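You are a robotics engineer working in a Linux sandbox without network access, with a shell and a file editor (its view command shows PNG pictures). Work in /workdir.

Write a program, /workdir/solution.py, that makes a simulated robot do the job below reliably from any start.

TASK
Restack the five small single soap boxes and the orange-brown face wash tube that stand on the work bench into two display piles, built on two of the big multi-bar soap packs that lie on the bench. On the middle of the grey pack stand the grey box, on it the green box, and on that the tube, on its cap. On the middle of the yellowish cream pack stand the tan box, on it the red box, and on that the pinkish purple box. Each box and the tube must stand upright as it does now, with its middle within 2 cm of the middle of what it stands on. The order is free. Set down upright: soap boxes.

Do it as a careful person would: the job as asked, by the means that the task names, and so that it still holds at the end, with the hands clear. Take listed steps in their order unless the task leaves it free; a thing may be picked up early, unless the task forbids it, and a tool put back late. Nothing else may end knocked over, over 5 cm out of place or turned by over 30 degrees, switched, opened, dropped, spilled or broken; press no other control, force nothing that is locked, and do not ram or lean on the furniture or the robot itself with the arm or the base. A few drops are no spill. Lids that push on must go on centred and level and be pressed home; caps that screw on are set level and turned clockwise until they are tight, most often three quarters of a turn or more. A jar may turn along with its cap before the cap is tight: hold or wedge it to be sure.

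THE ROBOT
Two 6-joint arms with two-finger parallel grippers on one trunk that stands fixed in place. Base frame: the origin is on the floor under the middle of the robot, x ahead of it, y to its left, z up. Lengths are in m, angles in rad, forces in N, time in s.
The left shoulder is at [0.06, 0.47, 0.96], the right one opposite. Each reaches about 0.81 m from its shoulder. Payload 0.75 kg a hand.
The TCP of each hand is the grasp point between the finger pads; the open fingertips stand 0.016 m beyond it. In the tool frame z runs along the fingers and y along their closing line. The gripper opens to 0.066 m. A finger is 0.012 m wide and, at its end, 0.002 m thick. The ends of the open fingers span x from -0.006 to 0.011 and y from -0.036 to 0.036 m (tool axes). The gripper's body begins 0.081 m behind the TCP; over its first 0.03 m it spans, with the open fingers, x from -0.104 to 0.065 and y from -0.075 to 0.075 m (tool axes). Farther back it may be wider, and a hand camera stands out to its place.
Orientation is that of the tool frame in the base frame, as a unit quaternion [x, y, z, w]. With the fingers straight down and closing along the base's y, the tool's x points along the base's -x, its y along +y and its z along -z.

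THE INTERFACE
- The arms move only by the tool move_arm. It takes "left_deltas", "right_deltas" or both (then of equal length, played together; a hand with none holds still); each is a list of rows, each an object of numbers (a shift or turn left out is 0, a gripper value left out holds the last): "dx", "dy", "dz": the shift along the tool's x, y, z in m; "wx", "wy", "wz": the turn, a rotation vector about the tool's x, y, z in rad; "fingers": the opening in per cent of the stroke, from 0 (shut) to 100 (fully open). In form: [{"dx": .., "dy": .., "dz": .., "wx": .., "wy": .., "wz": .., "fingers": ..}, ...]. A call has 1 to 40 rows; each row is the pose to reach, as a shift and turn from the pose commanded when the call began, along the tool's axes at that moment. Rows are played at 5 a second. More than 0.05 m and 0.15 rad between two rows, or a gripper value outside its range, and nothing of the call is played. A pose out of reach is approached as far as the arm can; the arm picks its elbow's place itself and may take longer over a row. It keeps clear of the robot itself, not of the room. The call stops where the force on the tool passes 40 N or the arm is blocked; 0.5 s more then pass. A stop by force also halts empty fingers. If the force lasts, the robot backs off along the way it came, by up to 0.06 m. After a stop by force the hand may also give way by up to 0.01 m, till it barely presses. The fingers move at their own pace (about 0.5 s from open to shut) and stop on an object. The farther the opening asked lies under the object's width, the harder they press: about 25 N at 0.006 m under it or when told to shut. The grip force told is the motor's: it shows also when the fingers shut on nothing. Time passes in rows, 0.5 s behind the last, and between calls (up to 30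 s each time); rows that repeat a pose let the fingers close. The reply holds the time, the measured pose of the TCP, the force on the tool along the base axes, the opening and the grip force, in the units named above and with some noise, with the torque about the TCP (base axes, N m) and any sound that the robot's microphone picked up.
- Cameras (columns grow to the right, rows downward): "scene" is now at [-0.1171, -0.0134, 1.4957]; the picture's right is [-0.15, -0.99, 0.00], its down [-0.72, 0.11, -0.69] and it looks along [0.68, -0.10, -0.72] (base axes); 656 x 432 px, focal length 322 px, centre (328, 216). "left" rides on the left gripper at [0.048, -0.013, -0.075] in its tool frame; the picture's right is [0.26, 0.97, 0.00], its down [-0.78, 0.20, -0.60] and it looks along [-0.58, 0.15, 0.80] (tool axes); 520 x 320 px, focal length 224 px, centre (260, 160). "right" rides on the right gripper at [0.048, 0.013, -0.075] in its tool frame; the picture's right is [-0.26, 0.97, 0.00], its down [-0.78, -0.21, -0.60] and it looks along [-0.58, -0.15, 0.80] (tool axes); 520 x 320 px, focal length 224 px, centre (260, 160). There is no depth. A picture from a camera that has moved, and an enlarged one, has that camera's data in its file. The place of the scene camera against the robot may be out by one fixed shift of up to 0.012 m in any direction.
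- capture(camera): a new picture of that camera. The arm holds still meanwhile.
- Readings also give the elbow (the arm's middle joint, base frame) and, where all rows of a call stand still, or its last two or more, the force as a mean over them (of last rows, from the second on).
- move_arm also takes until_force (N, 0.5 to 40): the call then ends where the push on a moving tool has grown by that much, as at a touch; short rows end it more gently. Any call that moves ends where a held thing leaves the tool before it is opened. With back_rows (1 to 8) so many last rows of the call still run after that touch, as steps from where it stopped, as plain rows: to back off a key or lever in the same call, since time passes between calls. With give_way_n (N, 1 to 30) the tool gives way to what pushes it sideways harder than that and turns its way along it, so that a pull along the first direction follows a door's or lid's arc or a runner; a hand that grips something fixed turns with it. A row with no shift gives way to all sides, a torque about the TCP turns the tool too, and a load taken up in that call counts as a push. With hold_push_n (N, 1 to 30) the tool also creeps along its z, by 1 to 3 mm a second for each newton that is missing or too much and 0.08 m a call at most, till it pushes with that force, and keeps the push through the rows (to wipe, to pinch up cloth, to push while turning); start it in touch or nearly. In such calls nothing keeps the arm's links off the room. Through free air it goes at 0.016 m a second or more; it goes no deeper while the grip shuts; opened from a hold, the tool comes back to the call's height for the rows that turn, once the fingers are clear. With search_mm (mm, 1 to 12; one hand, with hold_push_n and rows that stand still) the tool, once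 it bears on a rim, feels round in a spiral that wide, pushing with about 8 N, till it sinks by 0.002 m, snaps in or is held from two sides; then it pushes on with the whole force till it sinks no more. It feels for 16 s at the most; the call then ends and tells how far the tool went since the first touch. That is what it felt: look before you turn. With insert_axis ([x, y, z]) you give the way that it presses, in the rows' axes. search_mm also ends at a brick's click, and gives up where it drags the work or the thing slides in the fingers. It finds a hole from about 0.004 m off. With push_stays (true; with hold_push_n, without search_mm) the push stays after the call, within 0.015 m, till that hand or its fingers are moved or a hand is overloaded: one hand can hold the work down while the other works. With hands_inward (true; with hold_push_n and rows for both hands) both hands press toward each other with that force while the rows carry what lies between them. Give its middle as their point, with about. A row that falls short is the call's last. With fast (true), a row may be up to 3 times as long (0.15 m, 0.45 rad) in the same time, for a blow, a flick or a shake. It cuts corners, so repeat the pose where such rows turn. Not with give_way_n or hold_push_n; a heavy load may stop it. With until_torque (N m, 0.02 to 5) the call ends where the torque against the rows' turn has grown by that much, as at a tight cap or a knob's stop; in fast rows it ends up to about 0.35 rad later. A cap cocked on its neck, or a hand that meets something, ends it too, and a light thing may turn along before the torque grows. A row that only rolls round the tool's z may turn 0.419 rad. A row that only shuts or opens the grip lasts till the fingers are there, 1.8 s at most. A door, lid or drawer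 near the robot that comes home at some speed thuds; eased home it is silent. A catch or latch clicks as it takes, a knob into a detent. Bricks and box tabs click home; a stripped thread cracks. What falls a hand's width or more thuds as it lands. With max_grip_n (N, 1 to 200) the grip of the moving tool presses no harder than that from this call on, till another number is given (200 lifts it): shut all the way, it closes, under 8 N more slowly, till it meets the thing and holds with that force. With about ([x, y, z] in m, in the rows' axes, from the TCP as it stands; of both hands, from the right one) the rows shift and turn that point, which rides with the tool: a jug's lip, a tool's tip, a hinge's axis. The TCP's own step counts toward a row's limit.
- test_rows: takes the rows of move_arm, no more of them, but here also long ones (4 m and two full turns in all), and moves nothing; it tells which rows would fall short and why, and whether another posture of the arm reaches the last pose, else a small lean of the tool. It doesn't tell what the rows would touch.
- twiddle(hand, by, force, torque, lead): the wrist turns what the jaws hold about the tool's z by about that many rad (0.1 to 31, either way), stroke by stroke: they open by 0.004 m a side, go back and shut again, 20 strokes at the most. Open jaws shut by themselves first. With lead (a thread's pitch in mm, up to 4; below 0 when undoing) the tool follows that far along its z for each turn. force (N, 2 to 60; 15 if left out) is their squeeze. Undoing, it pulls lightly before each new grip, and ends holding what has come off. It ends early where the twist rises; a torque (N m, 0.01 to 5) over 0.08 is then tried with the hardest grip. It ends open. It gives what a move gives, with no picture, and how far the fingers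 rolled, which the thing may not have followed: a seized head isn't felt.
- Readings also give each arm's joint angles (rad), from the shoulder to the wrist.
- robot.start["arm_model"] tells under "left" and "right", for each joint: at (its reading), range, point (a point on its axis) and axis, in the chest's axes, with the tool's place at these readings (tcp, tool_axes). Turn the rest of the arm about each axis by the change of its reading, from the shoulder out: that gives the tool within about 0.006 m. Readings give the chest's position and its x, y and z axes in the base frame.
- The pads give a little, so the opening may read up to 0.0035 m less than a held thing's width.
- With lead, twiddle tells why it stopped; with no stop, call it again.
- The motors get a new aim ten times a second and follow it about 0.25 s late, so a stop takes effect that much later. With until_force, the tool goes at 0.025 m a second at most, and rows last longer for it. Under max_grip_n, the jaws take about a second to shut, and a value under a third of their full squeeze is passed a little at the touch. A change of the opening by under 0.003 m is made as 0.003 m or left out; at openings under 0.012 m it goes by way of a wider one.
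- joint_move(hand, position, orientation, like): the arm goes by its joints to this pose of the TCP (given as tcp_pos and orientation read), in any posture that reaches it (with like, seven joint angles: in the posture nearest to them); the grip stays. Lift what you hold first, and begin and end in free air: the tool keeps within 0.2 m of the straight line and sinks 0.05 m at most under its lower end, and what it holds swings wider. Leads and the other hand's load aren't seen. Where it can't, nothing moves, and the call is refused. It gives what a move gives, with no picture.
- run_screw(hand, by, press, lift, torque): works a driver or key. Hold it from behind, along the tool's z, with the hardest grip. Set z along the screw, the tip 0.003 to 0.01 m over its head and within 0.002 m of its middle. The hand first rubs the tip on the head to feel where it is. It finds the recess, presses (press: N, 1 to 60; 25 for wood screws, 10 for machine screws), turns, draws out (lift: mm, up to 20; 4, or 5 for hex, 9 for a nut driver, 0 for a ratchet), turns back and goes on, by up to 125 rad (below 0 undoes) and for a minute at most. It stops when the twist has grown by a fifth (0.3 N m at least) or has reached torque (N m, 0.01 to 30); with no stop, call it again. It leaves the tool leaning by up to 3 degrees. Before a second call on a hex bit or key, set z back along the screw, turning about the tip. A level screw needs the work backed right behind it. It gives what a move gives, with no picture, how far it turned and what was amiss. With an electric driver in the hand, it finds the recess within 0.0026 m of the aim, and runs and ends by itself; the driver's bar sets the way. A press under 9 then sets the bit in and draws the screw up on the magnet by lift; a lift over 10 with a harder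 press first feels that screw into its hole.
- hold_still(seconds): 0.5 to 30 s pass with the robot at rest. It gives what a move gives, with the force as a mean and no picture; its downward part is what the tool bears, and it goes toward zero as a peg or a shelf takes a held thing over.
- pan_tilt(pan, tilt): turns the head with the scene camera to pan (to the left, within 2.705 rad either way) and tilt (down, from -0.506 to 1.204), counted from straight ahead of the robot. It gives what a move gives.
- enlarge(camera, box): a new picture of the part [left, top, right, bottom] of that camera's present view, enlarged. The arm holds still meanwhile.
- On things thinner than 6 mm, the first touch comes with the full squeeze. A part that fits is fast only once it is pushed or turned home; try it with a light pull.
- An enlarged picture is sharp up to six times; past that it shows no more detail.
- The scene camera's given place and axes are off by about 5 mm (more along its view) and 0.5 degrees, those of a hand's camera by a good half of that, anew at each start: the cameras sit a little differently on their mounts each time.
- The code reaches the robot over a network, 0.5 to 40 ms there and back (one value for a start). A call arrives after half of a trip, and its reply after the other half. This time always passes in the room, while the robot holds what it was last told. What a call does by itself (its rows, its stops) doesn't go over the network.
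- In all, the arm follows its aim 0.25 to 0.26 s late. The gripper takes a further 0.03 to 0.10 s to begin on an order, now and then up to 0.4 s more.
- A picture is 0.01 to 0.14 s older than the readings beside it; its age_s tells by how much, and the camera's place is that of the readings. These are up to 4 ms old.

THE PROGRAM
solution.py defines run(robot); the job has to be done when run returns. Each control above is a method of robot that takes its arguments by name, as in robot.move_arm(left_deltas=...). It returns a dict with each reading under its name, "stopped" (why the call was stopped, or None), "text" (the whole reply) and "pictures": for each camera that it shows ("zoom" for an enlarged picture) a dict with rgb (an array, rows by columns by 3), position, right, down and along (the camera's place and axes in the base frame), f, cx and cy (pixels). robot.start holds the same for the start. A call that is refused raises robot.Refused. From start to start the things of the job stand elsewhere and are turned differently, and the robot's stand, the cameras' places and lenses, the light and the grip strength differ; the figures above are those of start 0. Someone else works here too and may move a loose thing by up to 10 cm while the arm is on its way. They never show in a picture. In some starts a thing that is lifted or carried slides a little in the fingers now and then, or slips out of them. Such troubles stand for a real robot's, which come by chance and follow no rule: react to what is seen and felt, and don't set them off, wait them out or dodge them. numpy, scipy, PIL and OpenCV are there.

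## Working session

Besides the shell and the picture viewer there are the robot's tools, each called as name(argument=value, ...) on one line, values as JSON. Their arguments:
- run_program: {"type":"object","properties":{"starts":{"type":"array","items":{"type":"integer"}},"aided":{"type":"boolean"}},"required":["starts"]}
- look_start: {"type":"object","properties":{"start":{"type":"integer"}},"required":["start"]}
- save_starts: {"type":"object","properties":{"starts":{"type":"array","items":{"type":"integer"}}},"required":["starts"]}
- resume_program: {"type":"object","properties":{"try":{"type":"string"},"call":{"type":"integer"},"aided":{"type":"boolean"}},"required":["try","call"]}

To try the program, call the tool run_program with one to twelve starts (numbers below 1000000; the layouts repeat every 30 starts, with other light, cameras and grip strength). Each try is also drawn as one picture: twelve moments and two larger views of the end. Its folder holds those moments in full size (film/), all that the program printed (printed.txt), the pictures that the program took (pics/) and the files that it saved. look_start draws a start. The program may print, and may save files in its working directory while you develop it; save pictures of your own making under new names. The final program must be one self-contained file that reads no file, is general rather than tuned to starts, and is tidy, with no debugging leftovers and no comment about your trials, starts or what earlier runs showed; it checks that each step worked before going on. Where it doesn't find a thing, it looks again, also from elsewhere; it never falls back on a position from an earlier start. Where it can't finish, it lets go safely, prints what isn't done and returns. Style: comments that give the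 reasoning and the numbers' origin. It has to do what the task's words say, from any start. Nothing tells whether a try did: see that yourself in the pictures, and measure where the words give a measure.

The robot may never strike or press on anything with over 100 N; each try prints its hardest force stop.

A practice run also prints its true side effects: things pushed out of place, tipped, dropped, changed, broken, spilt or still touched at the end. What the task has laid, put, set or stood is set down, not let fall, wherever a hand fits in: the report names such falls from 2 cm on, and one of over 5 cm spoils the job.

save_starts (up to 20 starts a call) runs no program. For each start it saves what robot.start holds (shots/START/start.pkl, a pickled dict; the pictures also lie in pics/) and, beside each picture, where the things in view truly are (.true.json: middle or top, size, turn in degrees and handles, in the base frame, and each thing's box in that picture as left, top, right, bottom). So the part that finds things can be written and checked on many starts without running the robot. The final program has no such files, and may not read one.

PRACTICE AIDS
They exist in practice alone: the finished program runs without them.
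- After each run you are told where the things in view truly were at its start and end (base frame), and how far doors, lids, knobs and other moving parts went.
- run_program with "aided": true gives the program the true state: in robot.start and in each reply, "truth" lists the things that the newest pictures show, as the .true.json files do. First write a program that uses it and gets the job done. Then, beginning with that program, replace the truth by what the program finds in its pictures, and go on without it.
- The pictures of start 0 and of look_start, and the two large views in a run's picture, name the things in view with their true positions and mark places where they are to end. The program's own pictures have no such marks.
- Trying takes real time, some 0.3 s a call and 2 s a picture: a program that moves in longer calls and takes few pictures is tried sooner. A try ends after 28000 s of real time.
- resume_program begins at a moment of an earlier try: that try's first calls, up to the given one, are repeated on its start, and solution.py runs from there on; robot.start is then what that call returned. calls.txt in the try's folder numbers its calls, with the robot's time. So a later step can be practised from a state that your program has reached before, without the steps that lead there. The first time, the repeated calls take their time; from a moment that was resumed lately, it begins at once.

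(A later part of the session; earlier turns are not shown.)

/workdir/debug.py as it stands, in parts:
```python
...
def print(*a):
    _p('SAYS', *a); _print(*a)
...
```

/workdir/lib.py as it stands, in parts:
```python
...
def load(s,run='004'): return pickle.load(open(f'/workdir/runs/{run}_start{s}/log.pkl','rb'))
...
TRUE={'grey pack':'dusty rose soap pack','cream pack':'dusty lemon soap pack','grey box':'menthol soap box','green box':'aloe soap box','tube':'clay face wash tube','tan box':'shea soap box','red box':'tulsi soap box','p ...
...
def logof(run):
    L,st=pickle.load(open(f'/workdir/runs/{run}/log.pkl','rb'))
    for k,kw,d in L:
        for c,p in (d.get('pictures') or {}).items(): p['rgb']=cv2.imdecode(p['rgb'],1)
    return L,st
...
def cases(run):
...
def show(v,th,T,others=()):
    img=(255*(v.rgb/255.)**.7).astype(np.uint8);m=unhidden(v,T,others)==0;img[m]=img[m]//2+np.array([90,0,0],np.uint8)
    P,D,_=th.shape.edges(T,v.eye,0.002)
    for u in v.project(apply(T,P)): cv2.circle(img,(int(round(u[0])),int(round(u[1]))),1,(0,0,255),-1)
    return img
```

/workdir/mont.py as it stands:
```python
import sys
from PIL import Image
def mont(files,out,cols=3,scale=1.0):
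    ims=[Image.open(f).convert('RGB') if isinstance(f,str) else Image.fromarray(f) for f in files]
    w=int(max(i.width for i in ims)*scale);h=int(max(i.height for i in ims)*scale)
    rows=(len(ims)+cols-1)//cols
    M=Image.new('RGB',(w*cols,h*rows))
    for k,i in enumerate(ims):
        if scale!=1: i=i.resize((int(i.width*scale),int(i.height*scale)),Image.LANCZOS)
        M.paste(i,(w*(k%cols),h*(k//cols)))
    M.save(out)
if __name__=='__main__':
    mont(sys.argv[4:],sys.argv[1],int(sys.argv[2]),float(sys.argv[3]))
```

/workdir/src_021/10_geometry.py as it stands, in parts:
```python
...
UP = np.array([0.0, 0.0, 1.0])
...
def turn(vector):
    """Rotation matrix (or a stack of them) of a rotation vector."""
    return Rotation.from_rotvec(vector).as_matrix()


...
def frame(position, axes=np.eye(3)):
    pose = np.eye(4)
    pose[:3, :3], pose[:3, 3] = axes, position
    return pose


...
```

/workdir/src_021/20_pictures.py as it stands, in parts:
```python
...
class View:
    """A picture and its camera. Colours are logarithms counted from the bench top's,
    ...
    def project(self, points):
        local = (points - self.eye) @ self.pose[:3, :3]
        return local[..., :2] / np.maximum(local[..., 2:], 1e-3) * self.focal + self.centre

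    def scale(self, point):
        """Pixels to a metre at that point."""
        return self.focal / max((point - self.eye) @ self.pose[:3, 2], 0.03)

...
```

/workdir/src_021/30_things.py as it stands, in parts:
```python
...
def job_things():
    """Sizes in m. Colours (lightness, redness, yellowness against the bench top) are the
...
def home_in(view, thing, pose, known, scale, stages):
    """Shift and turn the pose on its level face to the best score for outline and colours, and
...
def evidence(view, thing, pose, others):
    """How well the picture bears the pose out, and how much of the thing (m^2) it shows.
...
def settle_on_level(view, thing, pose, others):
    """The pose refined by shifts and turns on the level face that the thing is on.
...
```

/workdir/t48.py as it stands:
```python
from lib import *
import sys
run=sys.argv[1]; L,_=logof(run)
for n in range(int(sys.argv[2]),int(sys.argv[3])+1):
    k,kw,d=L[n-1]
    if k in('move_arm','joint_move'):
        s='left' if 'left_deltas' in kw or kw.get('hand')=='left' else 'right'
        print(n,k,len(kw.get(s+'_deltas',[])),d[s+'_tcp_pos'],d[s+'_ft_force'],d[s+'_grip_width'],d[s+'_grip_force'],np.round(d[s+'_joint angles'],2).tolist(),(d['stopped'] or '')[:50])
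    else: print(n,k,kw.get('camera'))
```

run_program(starts=[126,127,128,129,130,131], aided=true)

```text
start 126: the program ran to its end; ended at 393 s after 434 calls; force stops 0; side effects: none; picture: runs/026_start126/film.png
truly, at the start (base frame, m): menthol soap box middle [0.346, 0.163, 0.882], turned 90.0 degrees; dusty rose soap pack middle [0.54, 0.15, 0.879], turned 142.0 degrees; shea soap box middle [0.354, -0.096, 0.882], turned 90.0 degrees; dusty lemon soap pack middle [0.465, -0.083, 0.878], turned -35.0 degrees; aloe soap box middle [0.43, 0.189, 0.882], turned 90.0 degrees; tulsi soap box middle [0.365, -0.331, 0.882], turned 90.0 degrees; honey soap box middle [0.457, -0.426, 0.882], turned 90.0 degrees; clay face wash tube middle [0.513, 0.37, 0.935], turned -134.0 degrees
truly, at the end (base frame, m): menthol soap box middle [0.542, 0.148, 0.941], turned -67.0 degrees; dusty rose soap pack middle [0.54, 0.15, 0.879], turned 142.0 degrees; shea soap box middle [0.467, -0.081, 0.938], turned 100.0 degrees; dusty lemon soap pack middle [0.465, -0.083, 0.878], turned -35.0 degrees; aloe soap box middle [0.545, 0.148, 1.005], turned 113.0 degrees; tulsi soap box middle [0.468, -0.081, 1.002], turned -87.0 degrees; honey soap box middle [0.474, -0.079, 1.066], turned -110.0 degrees; clay face wash tube middle [0.547, 0.149, 1.122], turned -165.0 degrees
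truly, parts that move: stamp's sprung foot slides from 0 (shut) to 12 (open) mm: -0 at the start, -0 to -0 on the way, -0 at the end; scan key slides from 0 (shut) to 2 (open) mm: -0 at the start, -0 to -0 on the way, -0 at the end; print key slides from 0 (shut) to 2 (open) mm: -0 at the start, -0 to -0 on the way, -0 at the end; spray bottle trigger turns from 0 (shut) to 20 (open) degrees: -0 at the start, -0 to -0 on the way, -0 at the end; kitchen scale tare button slides from 0 (shut) to 2 (open) mm: -0 at the start, -0 to -0 on the way, -0 at the end; top pedestal drawer slides from 0 (shut) to 455 (open) mm: 0 at the start, 0 to 0 on the way, 0 at the end
Trouble: the grey pack is no longer where it was.
Trouble: the green box is no longer where it was.
Trouble: the tube is no longer where it was.
Both piles stand.

start 127: the program ran to its end; ended at 405 s after 413 calls; force stops 0; side effects: none; picture: runs/026_start127/film.png
truly, at the start (base frame, m): menthol soap box middle [0.367, 0.015, 0.882], turned 90.0 degrees; dusty rose soap pack middle [0.476, 0.051, 0.879], turned 115.0 degrees; shea soap box middle [0.321, -0.178, 0.882], turned 90.0 degrees; dusty lemon soap pack middle [0.488, -0.132, 0.878], turned 22.0 degrees; aloe soap box middle [0.392, 0.293, 0.882], turned 90.0 degrees; tulsi soap box middle [0.318, -0.373, 0.882], turned 90.0 degrees; honey soap box middle [0.436, -0.391, 0.882], turned 90.0 degrees; clay face wash tube middle [0.476, 0.358, 0.935], turned 67.0 degrees
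truly, at the end (base frame, m): menthol soap box middle [0.476, 0.051, 0.941], turned 40.0 degrees; dusty rose soap pack middle [0.476, 0.051, 0.879], turned 115.0 degrees; shea soap box middle [0.492, -0.13, 0.938], turned 82.0 degrees; dusty lemon soap pack middle [0.488, -0.132, 0.878], turned 22.0 degrees; aloe soap box middle [0.478, 0.05, 1.005], turned -95.0 degrees; tulsi soap box middle [0.496, -0.132, 1.002], turned -91.0 degrees; honey soap box middle [0.488, -0.131, 1.066], turned 88.0 degrees; clay face wash tube middle [0.481, 0.05, 1.122], turned -87.0 degrees
truly, parts that move: stamp's sprung foot slides from 0 (shut) to 12 (open) mm: -0 at the start, -0 to -0 on the way, -0 at the end; scan key slides from 0 (shut) to 2 (open) mm: -0 at the start, -0 to -0 on the way, -0 at the end; kitchen scale tare button slides from 0 (shut) to 2 (open) mm: -0 at the start, -0 to -0 on the way, -0 at the end; top pedestal drawer slides from 0 (shut) to 455 (open) mm: 0 at the start, 0 to 0 on the way, 0 at the end; spray bottle trigger turns from 0 (shut) to 20 (open) degrees: -0 at the start, -0 to -0 on the way, -0 at the end
Trouble: the grey box is no longer where it was.
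Trouble: the grey box is no longer where it was.
Trouble: the grey box is no longer where it was.
Both piles stand.

start 128: the program ran to its end; ended at 453 s after 464 calls; force stops 0; side effects: none; picture: runs/026_start128/film.png
truly, at the start (base frame, m): menthol soap box middle [0.454, 0.031, 0.882], turned 90.0 degrees; dusty rose soap pack middle [0.612, 0.068, 0.879], turned -159.0 degrees; shea soap box middle [0.424, -0.197, 0.882], turned 90.0 degrees; dusty lemon soap pack middle [0.606, -0.119, 0.878], turned 11.0 degrees; aloe soap box middle [0.436, 0.229, 0.882], turned 90.0 degrees; tulsi soap box middle [0.576, -0.269, 0.882], turned 90.0 degrees; honey soap box middle [0.49, -0.465, 0.882], turned 90.0 degrees; clay face wash tube middle [0.527, 0.347, 0.935], turned -26.0 degrees
truly, at the end (base frame, m): menthol soap box middle [0.611, 0.066, 0.941], turned 125.0 degrees; dusty rose soap pack middle [0.612, 0.068, 0.879], turned -159.0 degrees; shea soap box middle [0.607, -0.118, 0.938], turned 48.0 degrees; dusty lemon soap pack middle [0.606, -0.119, 0.878], turned 11.0 degrees; aloe soap box middle [0.614, 0.066, 1.005], turned -55.0 degrees; tulsi soap box middle [0.612, -0.118, 1.002], turned 49.0 degrees; honey soap box middle [0.616, -0.119, 1.066], turned 41.0 degrees; clay face wash tube middle [0.615, 0.066, 1.122], turned -145.0 degrees
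truly, parts that move: stamp's sprung foot slides from 0 (shut) to 12 (open) mm: -0 at the start, -0 to -0 on the way, -0 at the end; kitchen scale tare button slides from 0 (shut) to 2 (open) mm: -0 at the start, -0 to -0 on the way, -0 at the end; top pedestal drawer slides from 0 (shut) to 455 (open) mm: 0 at the start, 0 to 0 on the way, 0 at the end; spray bottle trigger turns from 0 (shut) to 20 (open) degrees: -0 at the start, -0 to -0 on the way, -0 at the end
Trouble: the grey pack is no longer where it was.
Trouble: the grey pack is no longer where it was.
Trouble: the green box is no longer where it was.
Trouble: the green box is no longer where it was.
Both piles stand.

start 129: the program ran to its end; ended at 416 s after 435 calls; force stops 0; side effects: none; picture: runs/026_start129/film.png
truly, at the start (base frame, m): menthol soap box middle [0.463, 0.02, 0.882], turned 90.0 degrees; dusty rose soap pack middle [0.444, 0.153, 0.879], turned 7.0 degrees; shea soap box middle [0.394, -0.071, 0.882], turned 90.0 degrees; dusty lemon soap pack middle [0.502, -0.137, 0.878], turned 165.0 degrees; aloe soap box middle [0.342, 0.218, 0.882], turned 90.0 degrees; tulsi soap box middle [0.361, -0.282, 0.882], turned 90.0 degrees; honey soap box middle [0.507, -0.362, 0.882], turned 90.0 degrees; clay face wash tube middle [0.445, 0.452, 0.935], turned 172.0 degrees; shelf care card middle [0.62, -0.27, 0.85], turned -90.0 degrees; sticky herbal soap pack middle [0.68, -0.08, 0.878], turned 90.0 degrees
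truly, at the end (base frame, m): menthol soap box middle [0.444, 0.151, 0.941], turned 61.0 degrees; dusty rose soap pack middle [0.444, 0.153, 0.879], turned 7.0 degrees; shea soap box middle [0.504, -0.137, 0.938], turned 59.0 degrees; dusty lemon soap pack middle [0.502, -0.137, 0.878], turned 165.0 degrees; aloe soap box middle [0.444, 0.151, 1.005], turned 68.0 degrees; tulsi soap box middle [0.504, -0.137, 1.002], turned 59.0 degrees; honey soap box middle [0.505, -0.138, 1.066], turned -128.0 degrees; clay face wash tube middle [0.443, 0.151, 1.122], turned 31.0 degrees
truly, parts that move: stamp's sprung foot slides from 0 (shut) to 12 (open) mm: -0 at the start, -0 to -0 on the way, -0 at the end; print key slides from 0 (shut) to 2 (open) mm: -0 at the start, -0 to -0 on the way, -0 at the end; label printer lid turns from 0 (shut) to 105 (open) degrees: -0 at the start, -0 to -0 on the way, -0 at the end; kitchen scale tare button slides from 0 (shut) to 2 (open) mm: -0 at the start, -0 to -0 on the way, -0 at the end; scan key slides from 0 (shut) to 2 (open) mm: -0 at the start, -0 to -0 on the way, -0 at the end; spray bottle trigger turns from 0 (shut) to 20 (open) degrees: -0 at the start, -0 to -0 on the way, -0 at the end
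Trouble: the cream pack is no longer where it was.
Trouble: the cream pack is no longer where it was.
Trouble: the green box is no longer where it was.
Both piles stand.

start 130: the program ran to its end; ended at 451 s after 471 calls; force stops 0; side effects: none; picture: runs/026_start130/film.png
truly, at the start (base frame, m): menthol soap box middle [0.314, 0.1, 0.882], turned 90.0 degrees; dusty rose soap pack middle [0.481, 0.139, 0.879], turned 154.0 degrees; shea soap box middle [0.312, -0.114, 0.882], turned 90.0 degrees; dusty lemon soap pack middle [0.496, -0.037, 0.878], turned 28.0 degrees; aloe soap box middle [0.312, 0.337, 0.882], turned 90.0 degrees; tulsi soap box middle [0.396, -0.122, 0.882], turned 90.0 degrees; honey soap box middle [0.538, -0.264, 0.882], turned 90.0 degrees; clay face wash tube middle [0.419, 0.312, 0.935], turned -105.0 degrees; shelf care card middle [0.62, -0.17, 0.85], turned -90.0 degrees; dusty aqua soap pack middle [0.67, 0.15, 0.878], turned 90.0 degrees
truly, at the end (base frame, m): menthol soap box middle [0.483, 0.137, 0.941], turned 110.0 degrees; dusty rose soap pack middle [0.481, 0.139, 0.879], turned 154.0 degrees; shea soap box middle [0.499, -0.037, 0.938], turned 118.0 degrees; dusty lemon soap pack middle [0.496, -0.037, 0.878], turned 28.0 degrees; aloe soap box middle [0.486, 0.137, 1.005], turned 103.0 degrees; tulsi soap box middle [0.502, -0.036, 1.002], turned 88.0 degrees; honey soap box middle [0.502, -0.037, 1.066], turned -106.0 degrees; clay face wash tube middle [0.489, 0.137, 1.122], turned -70.0 degrees
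truly, parts that move: stamp's sprung foot slides from 0 (shut) to 12 (open) mm: -0 at the start, -0 to -0 on the way, -0 at the end; kitchen scale tare button slides from 0 (shut) to 2 (open) mm: -0 at the start, -0 to -0 on the way, -0 at the end; scan key slides from 0 (shut) to 2 (open) mm: -0 at the start, -0 to -0 on the way, -0 at the end; print key slides from 0 (shut) to 2 (open) mm: -0 at the start, -0 to -0 on the way, -0 at the end; top pedestal drawer slides from 0 (shut) to 455 (open) mm: 0 at the start, 0 to 0 on the way, 0 at the end; label printer lid turns from 0 (shut) to 105 (open) degrees: -0 at the start, -0 to -0 on the way, -0 at the end
Trouble: the grey pack is no longer where it was.
Trouble: the tan box is no longer where it was.
Trouble: the green box is no longer where it was.
Both piles stand.

start 131: the program ran to its end; ended at 407 s after 438 calls; force stops 0; side effects: none; picture: runs/026_start131/film.png
truly, at the start (base frame, m): menthol soap box middle [0.384, 0.005, 0.882], turned 90.0 degrees; dusty rose soap pack middle [0.523, 0.144, 0.879], turned -79.0 degrees; shea soap box middle [0.527, -0.156, 0.882], turned 90.0 degrees; dusty lemon soap pack middle [0.565, -0.017, 0.878], turned 35.0 degrees; aloe soap box middle [0.397, 0.213, 0.882], turned 90.0 degrees; tulsi soap box middle [0.445, -0.301, 0.882], turned 90.0 degrees; honey soap box middle [0.538, -0.404, 0.882], turned 90.0 degrees; clay face wash tube middle [0.545, 0.275, 0.935], turned 6.0 degrees
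truly, at the end (base frame, m): menthol soap box middle [0.523, 0.143, 0.941], turned 110.0 degrees; dusty rose soap pack middle [0.523, 0.144, 0.879], turned -79.0 degrees; shea soap box middle [0.569, -0.016, 0.938], turned 49.0 degrees; dusty lemon soap pack middle [0.565, -0.017, 0.878], turned 35.0 degrees; aloe soap box middle [0.526, 0.143, 1.005], turned 110.0 degrees; tulsi soap box middle [0.571, -0.016, 1.002], turned -138.0 degrees; honey soap box middle [0.574, -0.014, 1.066], turned 58.0 degrees; clay face wash tube middle [0.527, 0.143, 1.122], turned -77.0 degrees
truly, parts that move: stamp's sprung foot slides from 0 (shut) to 12 (open) mm: -0 at the start, -0 to -0 on the way, -0 at the end; scan key slides from 0 (shut) to 2 (open) mm: -0 at the start, -0 to -0 on the way, -0 at the end; kitchen scale tare button slides from 0 (shut) to 2 (open) mm: -0 at the start, -0 to -0 on the way, -0 at the end; top pedestal drawer slides from 0 (shut) to 455 (open) mm: 0 at the start, 0 to 0 on the way, 0 at the end; print key slides from 0 (shut) to 2 (open) mm: -0 at the start, -0 to -0 on the way, -0 at the end; label printer lid turns from 0 (shut) to 105 (open) degrees: -0 at the start, -0 to -0 on the way, -0 at the end
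Trouble: the grey box is no longer where it was.
Trouble: the cream pack is no longer where it was.
Both piles stand.
```

```bash
cd /workdir; for s in 126 127 128 129 130 131; do echo == $s; grep "MEDDLE\|SAYS\|truth\| find \|MISS" runs/026_start$s/trace.txt | cut -c1-140; done; grep -A17 "PICK right purple" runs/026_start127/trace.txt | cut -c1-150
```

```text
== 126
 59  65.7 MEDDLE grey pack [67.6 51.3 0.0|0.0 0.0 -5.7]
 83  96.0 SAYS Trouble: the grey pack is no longer where it was.
 95  96.0   find grey pack 1.83 known err [-0.9 -0.5  0. ] tilt 0/0.0 [0.54, 0.15, 0.879] 0
179 165.8 MEDDLE green box [-29.2 -93.7 0.0|0.0 0.0 -14.9]
181 173.1 SAYS Trouble: the green box is no longer where it was.
199 179.2   find green box 1.69 known err [-0.2 -0.  -0.3] tilt 0/0.0 [0.43, 0.189, 0.882] 0
251 222.9 MEDDLE tube [-19.6 -56.5 0.0|-0.0 0.0 -1.6]
312 276.8   find tube 1.62 known err [0.1 0.5 0. ] tilt 0/0.0 [0.513, 0.37, 0.935] 0
364 328.9 MEDDLE tube [-43.0 23.6 0.0|0.0 -0.0 8.0]
366 335.1 SAYS Trouble: the tube is no longer where it was.
380 340.4   find tube 1.62 known err [0.1 0.6 0. ] tilt 0/0.0 [0.513, 0.37, 0.935] 0
434 391.5 SAYS Both piles stand.
== 127
 58  64.6 MEDDLE grey box [-26.8 11.2 0.0|-0.0 -0.0 -4.7]
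 61  70.6 SAYS Trouble: the grey box is no longer where it was.
 76  77.2   find grey box 1.92 known err [-0.3  0.1 -0.3] tilt 0/0.0 [0.367, 0.015, 0.882] 0
121 126.4 MEDDLE grey box [-24.6 -2.7 0.0|0.0 0.0 3.1]
124 134.0 SAYS Trouble: the grey box is no longer where it was.
139 140.3   find grey box 1.93 known err [-0.3  0.1 -0.3] tilt 0/0.0 [0.367, 0.015, 0.882] 0
190 191.7 MEDDLE grey box [-40.4 24.6 0.0|-0.0 0.0 16.1]
190 191.7 MEDDLE grey pack [17.9 38.7 0.0|-0.0 -0.0 -0.1]
190 191.7 MEDDLE purple box [-38.4 82.6 0.0|0.0 -0.0 -13.8]
192 198.9 SAYS Trouble: the grey box is no longer where it was.
207 204.6   find grey pack 1.65 known err [-1.   0.4  0. ] tilt 0/0.0 [0.476, 0.051, 0.879] 0
209 204.6   find grey box 1.93 known err [-0.3  0.1 -0.3] tilt 0/0.0 [0.367, 0.015, 0.882] 0
212 204.6   find purple box 1.89 known err [ 2.2 -0.5 -0.3] tilt 0/0.0 [0.436, -0.391, 0.882] 0
413 403.2 SAYS Both piles stand.
== 128
 55  61.8 MEDDLE grey pack [-28.2 -2.3 0.0|0.0 -0.0 -11.8]
 55  61.8 MEDDLE cream pack [-5.3 22.9 0.0|0.0 -0.0 11.8]
 57  67.4 SAYS Trouble: the grey pack is no longer where it was.
 71  73.7   find cream pack 1.70 known err [-1.2  0.1 -0.5] tilt 0/0.0 [0.606, -0.119, 0.878] 0
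 72  73.7   find grey pack 1.76 known err [-0.3  0.   0. ] tilt 0/0.0 [0.612, 0.068, 0.879] 0
118 121.5 MEDDLE grey pack [-52.1 -27.1 0.0|-0.0 0.0 2.3]
120 128.8 SAYS Trouble: the grey pack is no longer where it was.
134 134.9   find grey pack 1.76 known err [-0.3  0.1  0. ] tilt 0/0.0 [0.612, 0.068, 0.879] 0
179 177.5 MEDDLE green box [-80.2 19.2 0.0|-0.0 0.0 13.5]
181 183.8 SAYS Trouble: the green box is no longer where it was.
195 188.8   find green box 1.87 known err [ 0.4  0.3 -0.3] tilt 0/0.0 [0.436, 0.229, 0.882] 0
248 237.6 MEDDLE green box [-45.8 -32.7 0.0|0.0 -0.0 -15.8]
250 245.4 SAYS Trouble: the green box is no longer where it was.
264 251.7   find green box 1.87 known err [ 0.4  0.3 -0.3] tilt 0/0.0 [0.436, 0.229, 0.882] 0
464 451.4 SAYS Both piles stand.
== 129
 57  63.4 MEDDLE grey pack [-23.2 29.2 0.0|-0.0 -0.0 -6.4]
 57  63.4 MEDDLE cream pack [-20.2 21.0 0.0|0.0 0.0 9.8]
 60  69.2 SAYS Trouble: the cream pack is no longer where it was.
 74  75.8   find cream pack 1.83 known err [ 0.1  0.1 -0.5] tilt 0/0.0 [0.502, -0.137, 0.878] 0
 75  75.8   find grey pack 1.70 known err [-1.2  0.1  0. ] tilt 0/0.0 [0.444, 0.153, 0.879] 0
125 125.0 MEDDLE cream pack [-38.8 -53.4 0.0|-0.0 0.0 -4.0]
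128 133.0 SAYS Trouble: the cream pack is no longer where it was.
142 139.1   find cream pack 1.85 known err [ 0.1  0.1 -0.5] tilt 0/0.0 [0.502, -0.137, 0.878] 0
190 181.6 MEDDLE green box [-38.7 -20.4 0.0|-0.0 0.0 2.1]
190 181.6 MEDDLE red box [-31.0 -83.4 0.0|0.0 -0.0 6.6]
192 189.1 SAYS Trouble: the green box is no longer where it was.
208 194.5   find green box 1.85 known err [-0.7 -0.4 -0.3] tilt 0/0.0 [0.342, 0.218, 0.882] 0
210 194.5   find red box 2.04 known err [ 1.5 -0.3 -0.3] tilt 0/0.0 [0.361, -0.282, 0.882] 0
250 233.4 !! truth: green box moved [0.343, 0.216, 0.882] -> [0.342, 0.217, 0.916] yaw 90.0->90.0 tilt 0
252 237.2 !! truth: green box moved [0.342, 0.217, 0.916] -> [0.357, 0.2, 1.058] yaw 90.0->68.0 tilt 0
254 239.8 !! truth: green box moved [0.357, 0.2, 1.058] -> [0.443, 0.152, 1.059] yaw 68.0->68.0 tilt 0
261 244.6 !! truth: green box moved [0.443, 0.152, 1.059] -> [0.442, 0.153, 1.025] yaw 68.0->68.0 tilt 0
265 247.4 !! truth: green box moved [0.442, 0.153, 1.025] -> [0.444, 0.153, 1.012] yaw 68.0->68.0 tilt 0
276 260.7 !! truth: green box moved [0.443, 0.153, 1.012] -> [0.444, 0.151, 1.005] yaw 68.0->68.0 tilt 0
435 413.5 SAYS Both piles stand.
== 130
 56  66.2 MEDDLE grey box [-2.5 67.8 0.0|-0.0 0.0 -14.4]
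 56  66.2 MEDDLE grey pack [-16.2 29.4 0.0|-0.0 -0.0 -6.9]
 58  72.9 SAYS Trouble: the grey pack is no longer where it was.
 72  79.2   find grey pack 1.86 known err [ 0.3 -0.4  0. ] tilt 0/0.0 [0.481, 0.139, 0.879] 0
 75  79.2   find grey box 1.86 known err [-0.2  0.3 -0.3] tilt 0/0.0 [0.314, 0.1, 0.882] 0
126 128.4 MEDDLE green box [4.6 -80.0 0.0|0.0 0.0 -4.8]
126 128.4 MEDDLE tan box [-8.3 38.0 0.0|-0.0 0.0 -8.6]
129 135.6 SAYS Trouble: the tan box is no longer where it was.
143 141.3   find green box 1.76 known err [ 1.1  0.3 -0.3] tilt 0/0.0 [0.312, 0.337, 0.882] 0
146 141.3   find tan box 1.82 known err [-0.8  0.6 -0.3] tilt 0/0.0 [0.312, -0.114, 0.882] 0
197 189.1 MEDDLE green box [46.9 -81.7 0.0|-0.0 -0.0 11.0]
199 196.3 SAYS Trouble: the green box is no longer where it was.
215 202.4   find green box 1.76 known err [ 1.1  0.3 -0.3] tilt 0/0.0 [0.312, 0.337, 0.882] 0
471 449.6 SAYS Both piles stand.
== 131
 57  63.7 MEDDLE grey box [-33.9 7.9 0.0|0.0 -0.0 13.4]
 57  63.7 MEDDLE grey pack [32.0 -2.1 0.0|-0.0 0.0 -3.6]
 57  63.7 MEDDLE tan box [-75.9 16.5 0.0|-0.0 0.0 -6.8]
 57  63.7 MEDDLE cream pack [-49.8 9.0 0.0|-0.0 -0.0 14.7]
 59  69.3 SAYS Trouble: the grey box is no longer where it was.
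 73  75.1   find cream pack 1.72 known err [-0.8  0.5 -0.5] tilt 0/0.0 [0.565, -0.017, 0.878] 0
 74  75.1   find grey pack 1.85 known err [-2.3  0.2  0. ] tilt 0/0.0 [0.523, 0.144, 0.879] 0
 75  75.1   find grey box 1.77 known err [-0.1 -1.1 -0.3] tilt 0/0.0 [0.384, 0.005, 0.882] 0
 79  75.1   find tan box 1.84 known err [ 1.3  0.2 -0.3] tilt 0/0.0 [0.527, -0.156, 0.882] 0
126 120.9 MEDDLE cream pack [-34.1 6.5 0.0|-0.0 0.0 -6.7]
129 128.1 SAYS Trouble: the cream pack is no longer where it was.
143 134.3   find cream pack 1.73 known err [-0.9  0.5 -0.5] tilt 0/0.0 [0.565, -0.017, 0.878] 0
347 327.2 !! truth: purple box moved [0.538, -0.402, 0.882] -> [0.537, -0.402, 0.913] yaw 90.0->90.0 tilt 1
349 332.8 !! truth: purple box moved [0.537, -0.402, 0.913] -> [0.563, -0.121, 1.116] yaw 90.0->62.0 tilt 2
351 335.7 !! truth: purple box moved [0.563, -0.121, 1.116] -> [0.572, -0.016, 1.118] yaw 62.0->57.0 tilt 1
357 338.5 !! truth: purple box moved [0.572, -0.015, 1.118] -> [0.575, -0.016, 1.085] yaw 57.0->57.0 tilt 1
362 342.1 !! truth: purple box moved [0.575, -0.016, 1.085] -> [0.572, -0.015, 1.071] yaw 57.0->57.0 tilt 2
374 356.0 !! truth: purple box moved [0.572, -0.014, 1.071] -> [0.574, -0.014, 1.066] yaw 57.0->58.0 tilt 0
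438 405.6 SAYS Both piles stand.
215 216.3 PICK right purple box lean 53 head 90 [0. 0. 0.] 0.066
218 220.6   sight purple box [-0.1 -0.7 0.0|-0.0 -0.0 -0.0] purpx1.23/22
221 223.2   sight purple box [-0.0 0.1 0.0|-0.0 -0.0 0.0] purpx1.40/22
224 225.8   sight purple box [-0.1 -0.1 0.2|0.0 -0.0 0.0] purpx1.17/22
226 227.5   load [0.4 1.5 0.4|-0.4 0.7 0.0] b1.10 a22 w36.6 err [ 2.7 -0.4 -0.9] tilt 0/0.8
228 229.4   load [-0.4 0.3 -0.1|-0.0 -0.2 0.0] b1.12 a22 w36.6 err [ 2.3 -0.1 -0.4] tilt 1/1.1
230 233.6   load [0.1 -0.1 0.1|0.0 0.2 0.0] b1.08 a22 w36.6 err [ 0.1 -0.4 -0.8] tilt 1/0.4
232 236.4   load [-0.0 0.1 -0.0|0.0 -0.2 -0.0] b1.10 a22 w36.6 err [-0.9  0.  -0.4] tilt 1/0.8
235 236.4 PUT [ 495.9 -136.7 1065.5]
236 236.4   watch [0.7 0.4 0.7|0.1 -0.1 -0.1] b1.09 a63 err [-0.2  0.4  0.3] tilt 1/0.7 [ 495.8 -135.4 1118.3]
240 241.3   load [0.2 0.0 0.5|0.0 0.2 -0.0] b1.31 a22 w36.6 err [-0.8  0.8 -0.5] tilt 1/0.3
241 241.3   watch [0.2 0.1 0.3|0.1 -0.0 -0.0] b1.16 a61 err [-0.5  0.9 -0.2] tilt 1/0.2 [ 496.5 -136.9 1084.8]
244 244.0   load [0.2 0.0 -0.4|0.0 0.0 0.0] b1.30 a22 w36.6 err [0.1 0.7 0.2] tilt 1/0.2
248 244.0   watch [-0.6 0.2 0.5|0.1 0.1 0.0] b1.10 a61 err [-0.5  0.9  0.7] tilt 1/0.3 [ 495.5 -138.  1072.7]
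251 248.5   letgo [-0.1 0.2 0.8|0.7 -0.6 -0.2]
267 258.8 plan grey box -> grey box 6.5 48
271 266.6   sight grey box [1.5 -0.9 0.4|-0.2 -0.2 -0.0] greyx1.14/33 greex0.95/51 greyk0.79/87 dq [ 1.1  0.2 -0.4 -1.8 -0.7 -0.5] [ 8.3 -8.6 -1.1 -0.
271 266.6 PICK right grey box lean 45 head 90 [-18.   0.   0.] 0.066
```

```bash
cd /workdir; export OMP_NUM_THREADS=1 OPENBLAS_NUM_THREADS=1; python t48.py 026_start127 243 258 | cut -c1-130; python - <<'E'
from lib import *
L,_=logof('026_start127')
for n in range(240,275):
    d=L[n-1][2]
    if d.get('pictures'):
        print(n,[(t['name'][:6],t['centre'],t['yaw']) for t in d['truth'] if t['name'] in (TRUE['purple box'],TRUE['red box'],TRUE['tan box'])])
E
```

```text
243 move_arm 2 [0.4902, -0.1356, 1.0769] [20.5, 7.2, 2.0] 0.0366 21.4 [0.38, 0.35, 0.0, 1.31, 0.94, 1.18, -1.37] 
244 capture right
245 enlarge scene
246 enlarge scene
247 enlarge scene
248 enlarge scene
249 move_arm 3 [0.49, -0.1353, 1.0714] [2.0, -0.5, 4.5] 0.0366 21.3 [0.39, 0.35, 0.0, 1.33, 0.94, 1.16, -1.39] 
250 move_arm 3 [0.49, -0.1351, 1.0713] [-1.6, -2.0, 3.0] 0.0366 21.4 [0.39, 0.35, 0.0, 1.33, 0.94, 1.16, -1.39] 
251 move_arm 3 [0.4906, -0.1341, 1.0706] [5.4, -0.9, 9.6] 0.0366 21.5 [0.39, 0.35, 0.0, 1.34, 0.95, 1.15, -1.4] 
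252 move_arm 2 [0.4906, -0.1339, 1.0672] [3.1, -0.4, 5.3] 0.0586 0.1 [0.39, 0.35, 0.0, 1.35, 0.96, 1.14, -1.41] 
253 move_arm 7 [0.4866, -0.1897, 1.1115] [1.5, 2.2, -6.7] 0.0586 0.2 [0.27, 0.26, 0.0, 1.34, 0.94, 1.29, -1.4] 
254 move_arm 6 [0.4826, -0.2302, 1.1425] [0.5, 1.4, -8.5] 0.0654 0.0 [0.18, 0.21, 0.0, 1.31, 0.94, 1.4, -1.4] 
255 move_arm 21 [0.2433, -0.4591, 1.1646] [7.0, 2.0, 3.6] 0.0654 0.0 [0.03, -0.52, 0.0, 1.7, 0.03, 1.95, 0.06] 
256 joint_move 0 [0.2422, -0.4579, 1.1656] [5.2, -0.8, -2.1] 0.0654 0.0 [0.03, -0.52, 0.0, 1.7, 0.04, 1.95, 0.06] 
257 enlarge scene
258 enlarge scene
240 [('shea s', [0.492, -0.13, 0.938], 82.0), ('tulsi ', [0.496, -0.133, 1.002], -91.0), ('honey ', [0.488, -0.132, 1.085], 88.0)]
241 [('shea s', [0.492, -0.13, 0.938], 82.0), ('tulsi ', [0.496, -0.133, 1.002], -91.0), ('honey ', [0.488, -0.132, 1.085], 88.0)]
244 [('shea s', [0.492, -0.13, 0.938], 82.0), ('tulsi ', [0.496, -0.133, 1.002], -91.0), ('honey ', [0.487, -0.133, 1.072], 88.0)]
245 [('shea s', [0.492, -0.13, 0.938], 82.0), ('tulsi ', [0.496, -0.133, 1.002], -91.0), ('honey ', [0.487, -0.133, 1.072], 88.0)]
246 [('shea s', [0.492, -0.13, 0.938], 82.0), ('tulsi ', [0.496, -0.133, 1.002], -91.0), ('honey ', [0.487, -0.133, 1.072], 88.0)]
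247 [('shea s', [0.492, -0.13, 0.938], 82.0), ('tulsi ', [0.496, -0.133, 1.002], -91.0), ('honey ', [0.487, -0.133, 1.072], 88.0)]
248 [('shea s', [0.492, -0.13, 0.938], 82.0), ('tulsi ', [0.496, -0.133, 1.002], -91.0), ('honey ', [0.487, -0.133, 1.072], 88.0)]
257 [('shea s', [0.492, -0.13, 0.938], 82.0), ('tulsi ', [0.496, -0.132, 1.002], -91.0), ('honey ', [0.488, -0.131, 1.066], 88.0)]
258 [('shea s', [0.492, -0.13, 0.938], 82.0), ('tulsi ', [0.496, -0.132, 1.002], -91.0), ('honey ', [0.488, -0.131, 1.066], 88.0)]
259 [('shea s', [0.492, -0.13, 0.938], 82.0), ('tulsi ', [0.496, -0.132, 1.002], -91.0), ('honey ', [0.488, -0.131, 1.066], 88.0)]
260 [('shea s', [0.492, -0.13, 0.938], 82.0), ('tulsi ', [0.496, -0.132, 1.002], -91.0), ('honey ', [0.488, -0.131, 1.066], 88.0)]
261 [('shea s', [0.492, -0.13, 0.938], 82.0), ('tulsi ', [0.496, -0.132, 1.002], -91.0), ('honey ', [0.488, -0.131, 1.066], 88.0)]
262 [('shea s', [0.492, -0.13, 0.938], 82.0), ('tulsi ', [0.496, -0.132, 1.002], -91.0), ('honey ', [0.488, -0.131, 1.066], 88.0)]
263 [('shea s', [0.492, -0.13, 0.938], 82.0), ('tulsi ', [0.496, -0.132, 1.002], -91.0), ('honey ', [0.488, -0.131, 1.066], 88.0)]
264 [('shea s', [0.492, -0.13, 0.938], 82.0), ('tulsi ', [0.496, -0.132, 1.002], -91.0), ('honey ', [0.488, -0.131, 1.066], 88.0)]
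265 [('shea s', [0.492, -0.13, 0.938], 82.0), ('tulsi ', [0.496, -0.132, 1.002], -91.0), ('honey ', [0.488, -0.131, 1.066], 88.0)]
266 [('shea s', [0.492, -0.13, 0.938], 82.0), ('tulsi ', [0.496, -0.132, 1.002], -91.0), ('honey ', [0.488, -0.131, 1.066], 88.0)]
267 [('shea s', [0.492, -0.13, 0.938], 82.0), ('tulsi ', [0.496, -0.132, 1.002], -91.0), ('honey ', [0.488, -0.131, 1.066], 88.0)]
269 [('shea s', [0.492, -0.13, 0.938], 82.0), ('tulsi ', [0.496, -0.132, 1.002], -91.0), ('honey ', [0.488, -0.131, 1.066], 88.0)]
270 [('shea s', [0.492, -0.13, 0.938], 82.0), ('tulsi ', [0.496, -0.132, 1.002], -91.0), ('honey ', [0.488, -0.131, 1.066], 88.0)]
271 [('shea s', [0.492, -0.13, 0.938], 82.0), ('tulsi ', [0.496, -0.132, 1.002], -91.0), ('honey ', [0.488, -0.131, 1.066], 88.0)]
273 [('shea s', [0.492, -0.13, 0.938], 82.0), ('tulsi ', [0.496, -0.132, 1.002], -91.0), ('honey ', [0.488, -0.131, 1.066], 88.0)]
274 [('shea s', [0.492, -0.13, 0.938], 82.0), ('tulsi ', [0.496, -0.132, 1.002], -91.0), ('honey ', [0.488, -0.131, 1.066], 88.0)]
```

```bash
cd /workdir; export OMP_NUM_THREADS=1 OPENBLAS_NUM_THREADS=1; sed -n 1,62p runs/026_start127/trace.txt | cut -c1-170 | grep -v "sight\|load" ; python - <<'E'
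from lib import *
L,_=logof('026_start127')
C=pickle.load(open('runs/026_start127/cases.pkl','rb'))
for c in C:
    if c[0]=='track':
        oth={n:w for x in c[8] if isinstance(x,list) for n,w in x}
        tr={t['name']:t['centre'] for t in L[c[1]-1][2]['truth']}
        print(c[1],c[5],{n:np.round((oth[n][:3,3]-tr[TRUE[n]])*1e3,1).tolist() for n in ('cream pack','tan box','red box','purple box') if n in oth and TRUE[n] in tr})
E
```

```text
 20  10.1 survey {'red box': [0.329, -0.38], 'purple box': [0.447, -0.397], 'tan box': [0.331, -0.184], 'green box': [0.399, 0.287], 'tube': [0.483, 0.353], 'cream pack':
 34  28.6   still tube b0.00 a0 r0.47 err [-2.3  0.6  0. ] tilt 0/0.0
 58  64.6 MEDDLE grey box [-26.8 11.2 0.0|-0.0 -0.0 -4.7]
 58  64.6 plan grey box -> grey box 3.4 48
 61  70.6   still grey box b-0.05 a90 r-0.05 err [-27.   11.3  -0.3] tilt 0/0.0
 61  70.6 TROUBLE in fetch the grey box is no longer where it was b-0.05 a90
 61  70.6 SAYS Trouble: the grey box is no longer where it was.
 71  77.2   still grey box b-0.06 a90 r-0.06 err [-27.   11.3  -0.3] tilt 0/0.0
 76  77.2   find grey box 1.92 known err [-0.3  0.1 -0.3] tilt 0/0.0 [0.367, 0.015, 0.882] 0
 76  77.2 plan grey box -> grey box 8.6 48
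 76  77.2 plan tan box -> tan box 1.7 48
 79  90.9 PICK right tan box lean 23 head 90 [0. 0. 0.] 0.066
 95 108.4 PUT [ 497.6 -137.4  937.5]
 96 108.4   watch [-0.4 0.6 1.2|0.0 -0.0 0.1] b1.22 a60 err [-0.2  1.2  0.7] tilt 0/0.4 [ 496.8 -135.7  987.7]
 99 110.9   watch [-0.6 0.3 0.9|0.0 0.0 0.0] b1.05 a60 err [-0.2  1.3  0.7] tilt 0/0.2 [ 496.8 -136.6  957.7]
103 112.7   watch [-0.5 0.2 0.5|0.0 0.0 -0.0] b1.07 a60 err [-0.7  0.9  1.4] tilt 0/0.1 [ 497.3 -136.9  945.4]
106 116.8   letgo [1.4 0.9 1.7|0.3 -0.3 -0.4]
121 126.4 MEDDLE grey box [-24.6 -2.7 0.0|0.0 0.0 3.1]
121 126.4 plan grey box -> grey box 3.1 48
124 134.0   still grey box b0.20 a90 r0.20 err [-24.9  -2.6  -0.3] tilt 0/0.0
124 134.0 TROUBLE in fetch the grey box is no longer where it was b0.20 a90
124 134.0 SAYS Trouble: the grey box is no longer where it was.
134 140.3   still grey box b0.18 a90 r0.18 err [-24.9  -2.6  -0.3] tilt 0/0.0
139 140.3   find grey box 1.93 known err [-0.3  0.1 -0.3] tilt 0/0.0 [0.367, 0.015, 0.882] 0
139 140.3 plan grey box -> grey box 5.2 48
139 140.3 plan red box -> red box 0.5 48
143 149.7 PICK right red box lean 38 head -90 [0. 0. 0.] 0.066
161 171.6 PUT [ 501.4 -136.8 1001.5]
162 171.6   watch [-0.2 0.4 0.5|-0.0 0.0 0.0] b1.15 a21 err [-0.8  1.2  1.6] tilt 1/0.6 [ 501.2 -137.7 1056.6]
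165 174.4   watch [-1.1 -0.0 -2.9|-0.2 0.1 0.1] b0.78 a21 err [-2.1  0.9 -2.4] tilt 1/0.5 [ 500.9 -137.  1017.6]
170 175.9   watch [0.4 -0.0 1.3|0.0 -0.0 0.0] b1.11 a22 err [-1.5  0.7  0.6] tilt 0/0.4 [ 502.5 -136.2 1009.6]
174 180.8   letgo [1.8 -0.6 -0.1|0.7 -0.1 -0.5]
190 191.7 MEDDLE grey box [-40.4 24.6 0.0|-0.0 0.0 16.1]
190 191.7 MEDDLE grey pack [17.9 38.7 0.0|-0.0 -0.0 -0.1]
190 191.7 MEDDLE purple box [-38.4 82.6 0.0|0.0 -0.0 -13.8]
190 191.7 plan grey box -> grey box 2.1 48
35 green box {'cream pack': [9.6, -5.4, -0.5], 'tan box': [9.8, -6.2, -0.3], 'red box': [10.7, -6.7, -0.3], 'purple box': [11.2, -6.4, -0.3]}
39 grey box {'cream pack': [9.6, -5.4, -0.5], 'tan box': [9.8, -6.2, -0.3], 'red box': [10.7, -6.7, -0.3], 'purple box': [11.2, -6.4, -0.3]}
39 tan box {'cream pack': [9.6, -5.4, -0.5], 'red box': [10.7, -6.7, -0.3], 'purple box': [11.2, -6.4, -0.3]}
39 cream pack {'tan box': [9.8, -6.2, -0.3], 'red box': [10.7, -6.7, -0.3], 'purple box': [11.2, -6.4, -0.3]}
43 green box {'cream pack': [9.6, -5.4, -0.5], 'tan box': [9.8, -6.2, -0.3], 'red box': [10.7, -6.7, -0.3], 'purple box': [11.2, -6.4, -0.3]}
48 tan box {'cream pack': [9.6, -5.4, -0.5], 'red box': [10.7, -6.7, -0.3], 'purple box': [11.2, -6.4, -0.3]}
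52 grey box {'cream pack': [9.6, -5.4, -0.5], 'tan box': [9.8, -6.2, -0.3], 'red box': [10.7, -6.7, -0.3], 'purple box': [11.2, -6.4, -0.3]}
56 purple box {'cream pack': [9.6, -5.4, -0.5], 'tan box': [9.8, -6.2, -0.3], 'red box': [10.7, -6.8, -0.3]}
79 tan box {'cream pack': [9.6, -5.4, -0.5], 'red box': [10.7, -6.8, -0.3], 'purple box': [11.2, -6.4, -0.3]}
79 cream pack {'tan box': [9.8, -6.2, -0.3], 'red box': [10.7, -6.8, -0.3], 'purple box': [11.2, -6.4, -0.3]}
79 grey pack {'cream pack': [9.6, -5.4, -0.5], 'tan box': [9.8, -6.2, -0.3], 'red box': [10.7, -6.8, -0.3], 'purple box': [11.2, -6.4, -0.3]}
82 tan box {'cream pack': [9.6, -5.4, -0.5], 'red box': [10.7, -6.8, -0.3], 'purple box': [11.2, -6.4, -0.3]}
84 tan box {'cream pack': [9.6, -5.4, -0.5], 'red box': [10.7, -6.8, -0.3], 'purple box': [11.2, -6.4, -0.3]}
86 tan box {'cream pack': [9.6, -5.4, -0.5], 'red box': [10.7, -6.8, -0.3], 'purple box': [11.2, -6.4, -0.3]}
96 tan box {'cream pack': [9.6, -5.5, -0.5], 'red box': [10.7, -6.8, -0.3], 'purple box': [11.2, -6.4, -0.3]}
99 tan box {'cream pack': [9.6, -5.5, -0.5], 'red box': [10.7, -6.8, -0.3], 'purple box': [11.2, -6.4, -0.3]}
103 tan box {'cream pack': [9.6, -5.5, -0.5], 'red box': [10.7, -6.8, -0.3], 'purple box': [11.2, -6.4, -0.3]}
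143 red box {'cream pack': [9.6, -5.3, -0.5], 'tan box': [10.4, -5.8, -0.5], 'purple box': [11.2, -6.4, -0.3]}
147 red box {'cream pack': [9.6, -5.3, -0.5], 'tan box': [10.4, -5.8, -0.5], 'purple box': [11.2, -6.4, -0.3]}
149 red box {'cream pack': [9.6, -5.3, -0.5], 'tan box': [10.4, -5.8, -0.5], 'purple box': [11.2, -6.4, -0.3]}
151 red box {'cream pack': [9.6, -5.3, -0.5], 'tan box': [10.4, -5.8, -0.5], 'purple box': [11.2, -6.4, -0.3]}
162 red box {'cream pack': [9.6, -5.4, -0.5], 'tan box': [10.4, -6.0, -0.5], 'purple box': [11.2, -6.4, -0.3]}
165 red box {'cream pack': [9.6, -5.4, -0.5], 'tan box': [10.4, -6.0, -0.5], 'purple box': [11.2, -6.4, -0.3]}
170 red box {'cream pack': [9.6, -5.4, -0.5], 'tan box': [10.3, -5.9, -0.5], 'purple box': [11.2, -6.4, -0.3]}
215 purple box {'cream pack': [9.6, -5.3, -0.5], 'tan box': [9.7, -5.5, -0.5], 'red box': [-0.1, -3.7, -0.5]}
215 red box {'cream pack': [9.6, -5.3, -0.5], 'tan box': [9.7, -5.5, -0.5], 'purple box': [11.2, -6.4, -0.3]}
215 tan box {'cream pack': [9.6, -5.3, -0.5], 'red box': [-0.1, -3.7, -0.5], 'purple box': [11.2, -6.4, -0.3]}
218 purple box {'cream pack': [9.6, -5.3, -0.5], 'tan box': [9.7, -5.5, -0.5], 'red box': [-0.1, -3.7, -0.5]}
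221 purple box {'cream pack': [9.6, -5.3, -0.5], 'tan box': [9.7, -5.5, -0.5], 'red box': [-0.1, -3.7, -0.5]}
224 purple box {'cream pack': [9.6, -5.3, -0.5], 'tan box': [9.7, -5.5, -0.5], 'red box': [-0.1, -3.7, -0.5]}
236 purple box {'cream pack': [9.6, -5.4, -0.5], 'tan box': [9.7, -5.6, -0.5], 'red box': [-0.1, -3.8, -0.5]}
241 purple box {'cream pack': [9.6, -5.4, -0.5], 'tan box': [9.7, -5.6, -0.5], 'red box': [-0.1, -3.8, -0.5]}
248 purple box {'cream pack': [9.6, -5.4, -0.5], 'tan box': [9.7, -5.7, -0.5], 'red box': [0.0, -3.5, -0.5]}
271 grey box {'cream pack': [9.6, -5.2, -0.5], 'tan box': [9.8, -5.4, -0.5], 'red box': [0.3, -4.1, -0.5], 'purple box': [9.8, -5.3, -0.5]}
275 grey box {'cream pack': [9.6, -5.2, -0.5], 'tan box': [9.8, -5.4, -0.5], 'red box': [0.3, -4.1, -0.5], 'purple box': [9.8, -5.3, -0.5]}
277 grey box {'cream pack': [9.6, -5.2, -0.5], 'tan box': [9.8, -5.4, -0.5], 'red box': [0.3, -4.1, -0.5], 'purple box': [9.8, -5.3, -0.5]}
279 grey box {'cream pack': [9.6, -5.2, -0.5], 'tan box': [9.8, -5.4, -0.5], 'red box': [0.3, -4.1, -0.5], 'purple box': [9.8, -5.3, -0.5]}
289 grey box {'cream pack': [9.6, -5.2, -0.5], 'tan box': [9.8, -5.4, -0.5], 'red box': [0.3, -4.1, -0.5], 'purple box': [9.8, -5.3, -0.5]}
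292 grey box {'cream pack': [9.6, -5.2, -0.5], 'tan box': [9.8, -5.4, -0.5], 'red box': [0.3, -4.1, -0.5], 'purple box': [9.8, -5.3, -0.5]}
296 grey box {'cream pack': [9.6, -5.2, -0.5], 'tan box': [9.8, -5.4, -0.5], 'red box': [0.3, -4.1, -0.5], 'purple box': [9.8, -5.3, -0.5]}
318 green box {'cream pack': [9.6, -5.2, -0.5], 'tan box': [9.8, -5.4, -0.5], 'red box': [0.4, -4.0, -0.5], 'purple box': [9.8, -5.3, -0.5]}
322 green box {'cream pack': [9.6, -5.2, -0.5], 'tan box': [9.8, -5.4, -0.5], 'red box': [0.4, -4.0, -0.5], 'purple box': [9.8, -5.3, -0.5]}
325 green box {'cream pack': [9.6, -5.2, -0.5], 'tan box': [9.8, -5.4, -0.5], 'red box': [0.4, -4.0, -0.5], 'purple box': [9.8, -5.3, -0.5]}
327 green box {'cream pack': [9.6, -5.2, -0.5], 'tan box': [9.8, -5.4, -0.5], 'red box': [0.4, -4.0, -0.5], 'purple box': [9.8, -5.3, -0.5]}
339 green box {'cream pack': [9.6, -5.2, -0.5], 'tan box': [9.8, -5.4, -0.5], 'red box': [0.4, -4.0, -0.5], 'purple box': [9.8, -5.3, -0.5]}
342 green box {'cream pack': [9.6, -5.2, -0.5], 'tan box': [9.8, -5.4, -0.5], 'red box': [0.4, -4.0, -0.5], 'purple box': [9.8, -5.3, -0.5]}
347 green box {'cream pack': [9.6, -5.2, -0.5], 'tan box': [9.8, -5.4, -0.5], 'red box': [0.4, -4.0, -0.5], 'purple box': [9.8, -5.3, -0.5]}
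369 tube {'cream pack': [9.6, -5.2, -0.5], 'tan box': [9.8, -5.4, -0.5], 'red box': [0.4, -4.0, -0.5], 'purple box': [9.8, -5.3, -0.5]}
372 tube {'cream pack': [9.6, -5.2, -0.5], 'tan box': [9.8, -5.4, -0.5], 'red box': [0.4, -4.0, -0.5], 'purple box': [9.8, -5.3, -0.5]}
374 tube {'cream pack': [9.6, -5.2, -0.5], 'tan box': [9.8, -5.4, -0.5], 'red box': [0.4, -4.0, -0.5], 'purple box': [9.8, -5.3, -0.5]}
376 tube {'cream pack': [9.6, -5.2, -0.5], 'tan box': [9.8, -5.4, -0.5], 'red box': [0.4, -4.0, -0.5], 'purple box': [9.8, -5.3, -0.5]}
```

```bash
cd /workdir; export OMP_NUM_THREADS=1 OPENBLAS_NUM_THREADS=1; cat > t52.py <<'E'
from lib import *
import time
run='026_start127'
L,_=logof(run); C=pickle.load(open(f'runs/{run}/cases.pkl','rb'))
c=[c for c in C if c[1]==170][0]
TH=job_things(); th=TH['red box']; th.print=c[6].astype(np.float32); th.sharpness=c[7].astype(float)
oth={n:w for x in c[8] if isinstance(x,list) for n,w in x}; others=[(TH[k],w) for k,w in oth.items()]
corr=c[2]@np.linalg.inv(View(L[169][2]['pictures']['zoom']).pose)
g=c[8][0]; yaw=np.arctan2(g[1,0],g[0,0]); stand=frame([.5014,-.1368,1.0015],turn(yaw*UP))
ims=[]
for n in range(178,191):
    if L[n-1][0]!='enlarge': continue
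    p=L[n-1][2]['pictures']['zoom']; v=View(p,corr,c[3]); v.rgb=p['rgb']
    if np.abs(v.project(stand[:3,3])-v.size/2).max()>25: continue
    Q=settle_on_level(v,th,stand,others); t0=time.time()
    H=home_in(v,th,stand,others,v.scale(stand[:3,3]),[(0.008,0.002,0.12,0.04)])[1]; print(time.time()-t0); Q2=settle_on_level(v,th,H,others)
    for P in (stand,Q,Q2):
        print(n,np.round(P[:3,3]*1e3,1),np.round(evidence(v,th,P,others),4)); ims.append(show(v,th,P,others)[90:340,180:480])
mont(ims,'pics/a.png',3,1.7)
E
python t52.py
```

```text
0.09885120391845703
180 [ 501.4 -136.8 1001.5] [0.0569 0.0033]
180 [ 498.1 -137.  1001.5] [0.4564 0.0033]
180 [ 506.9 -138.  1001.5] [1.2013 0.0033]
```

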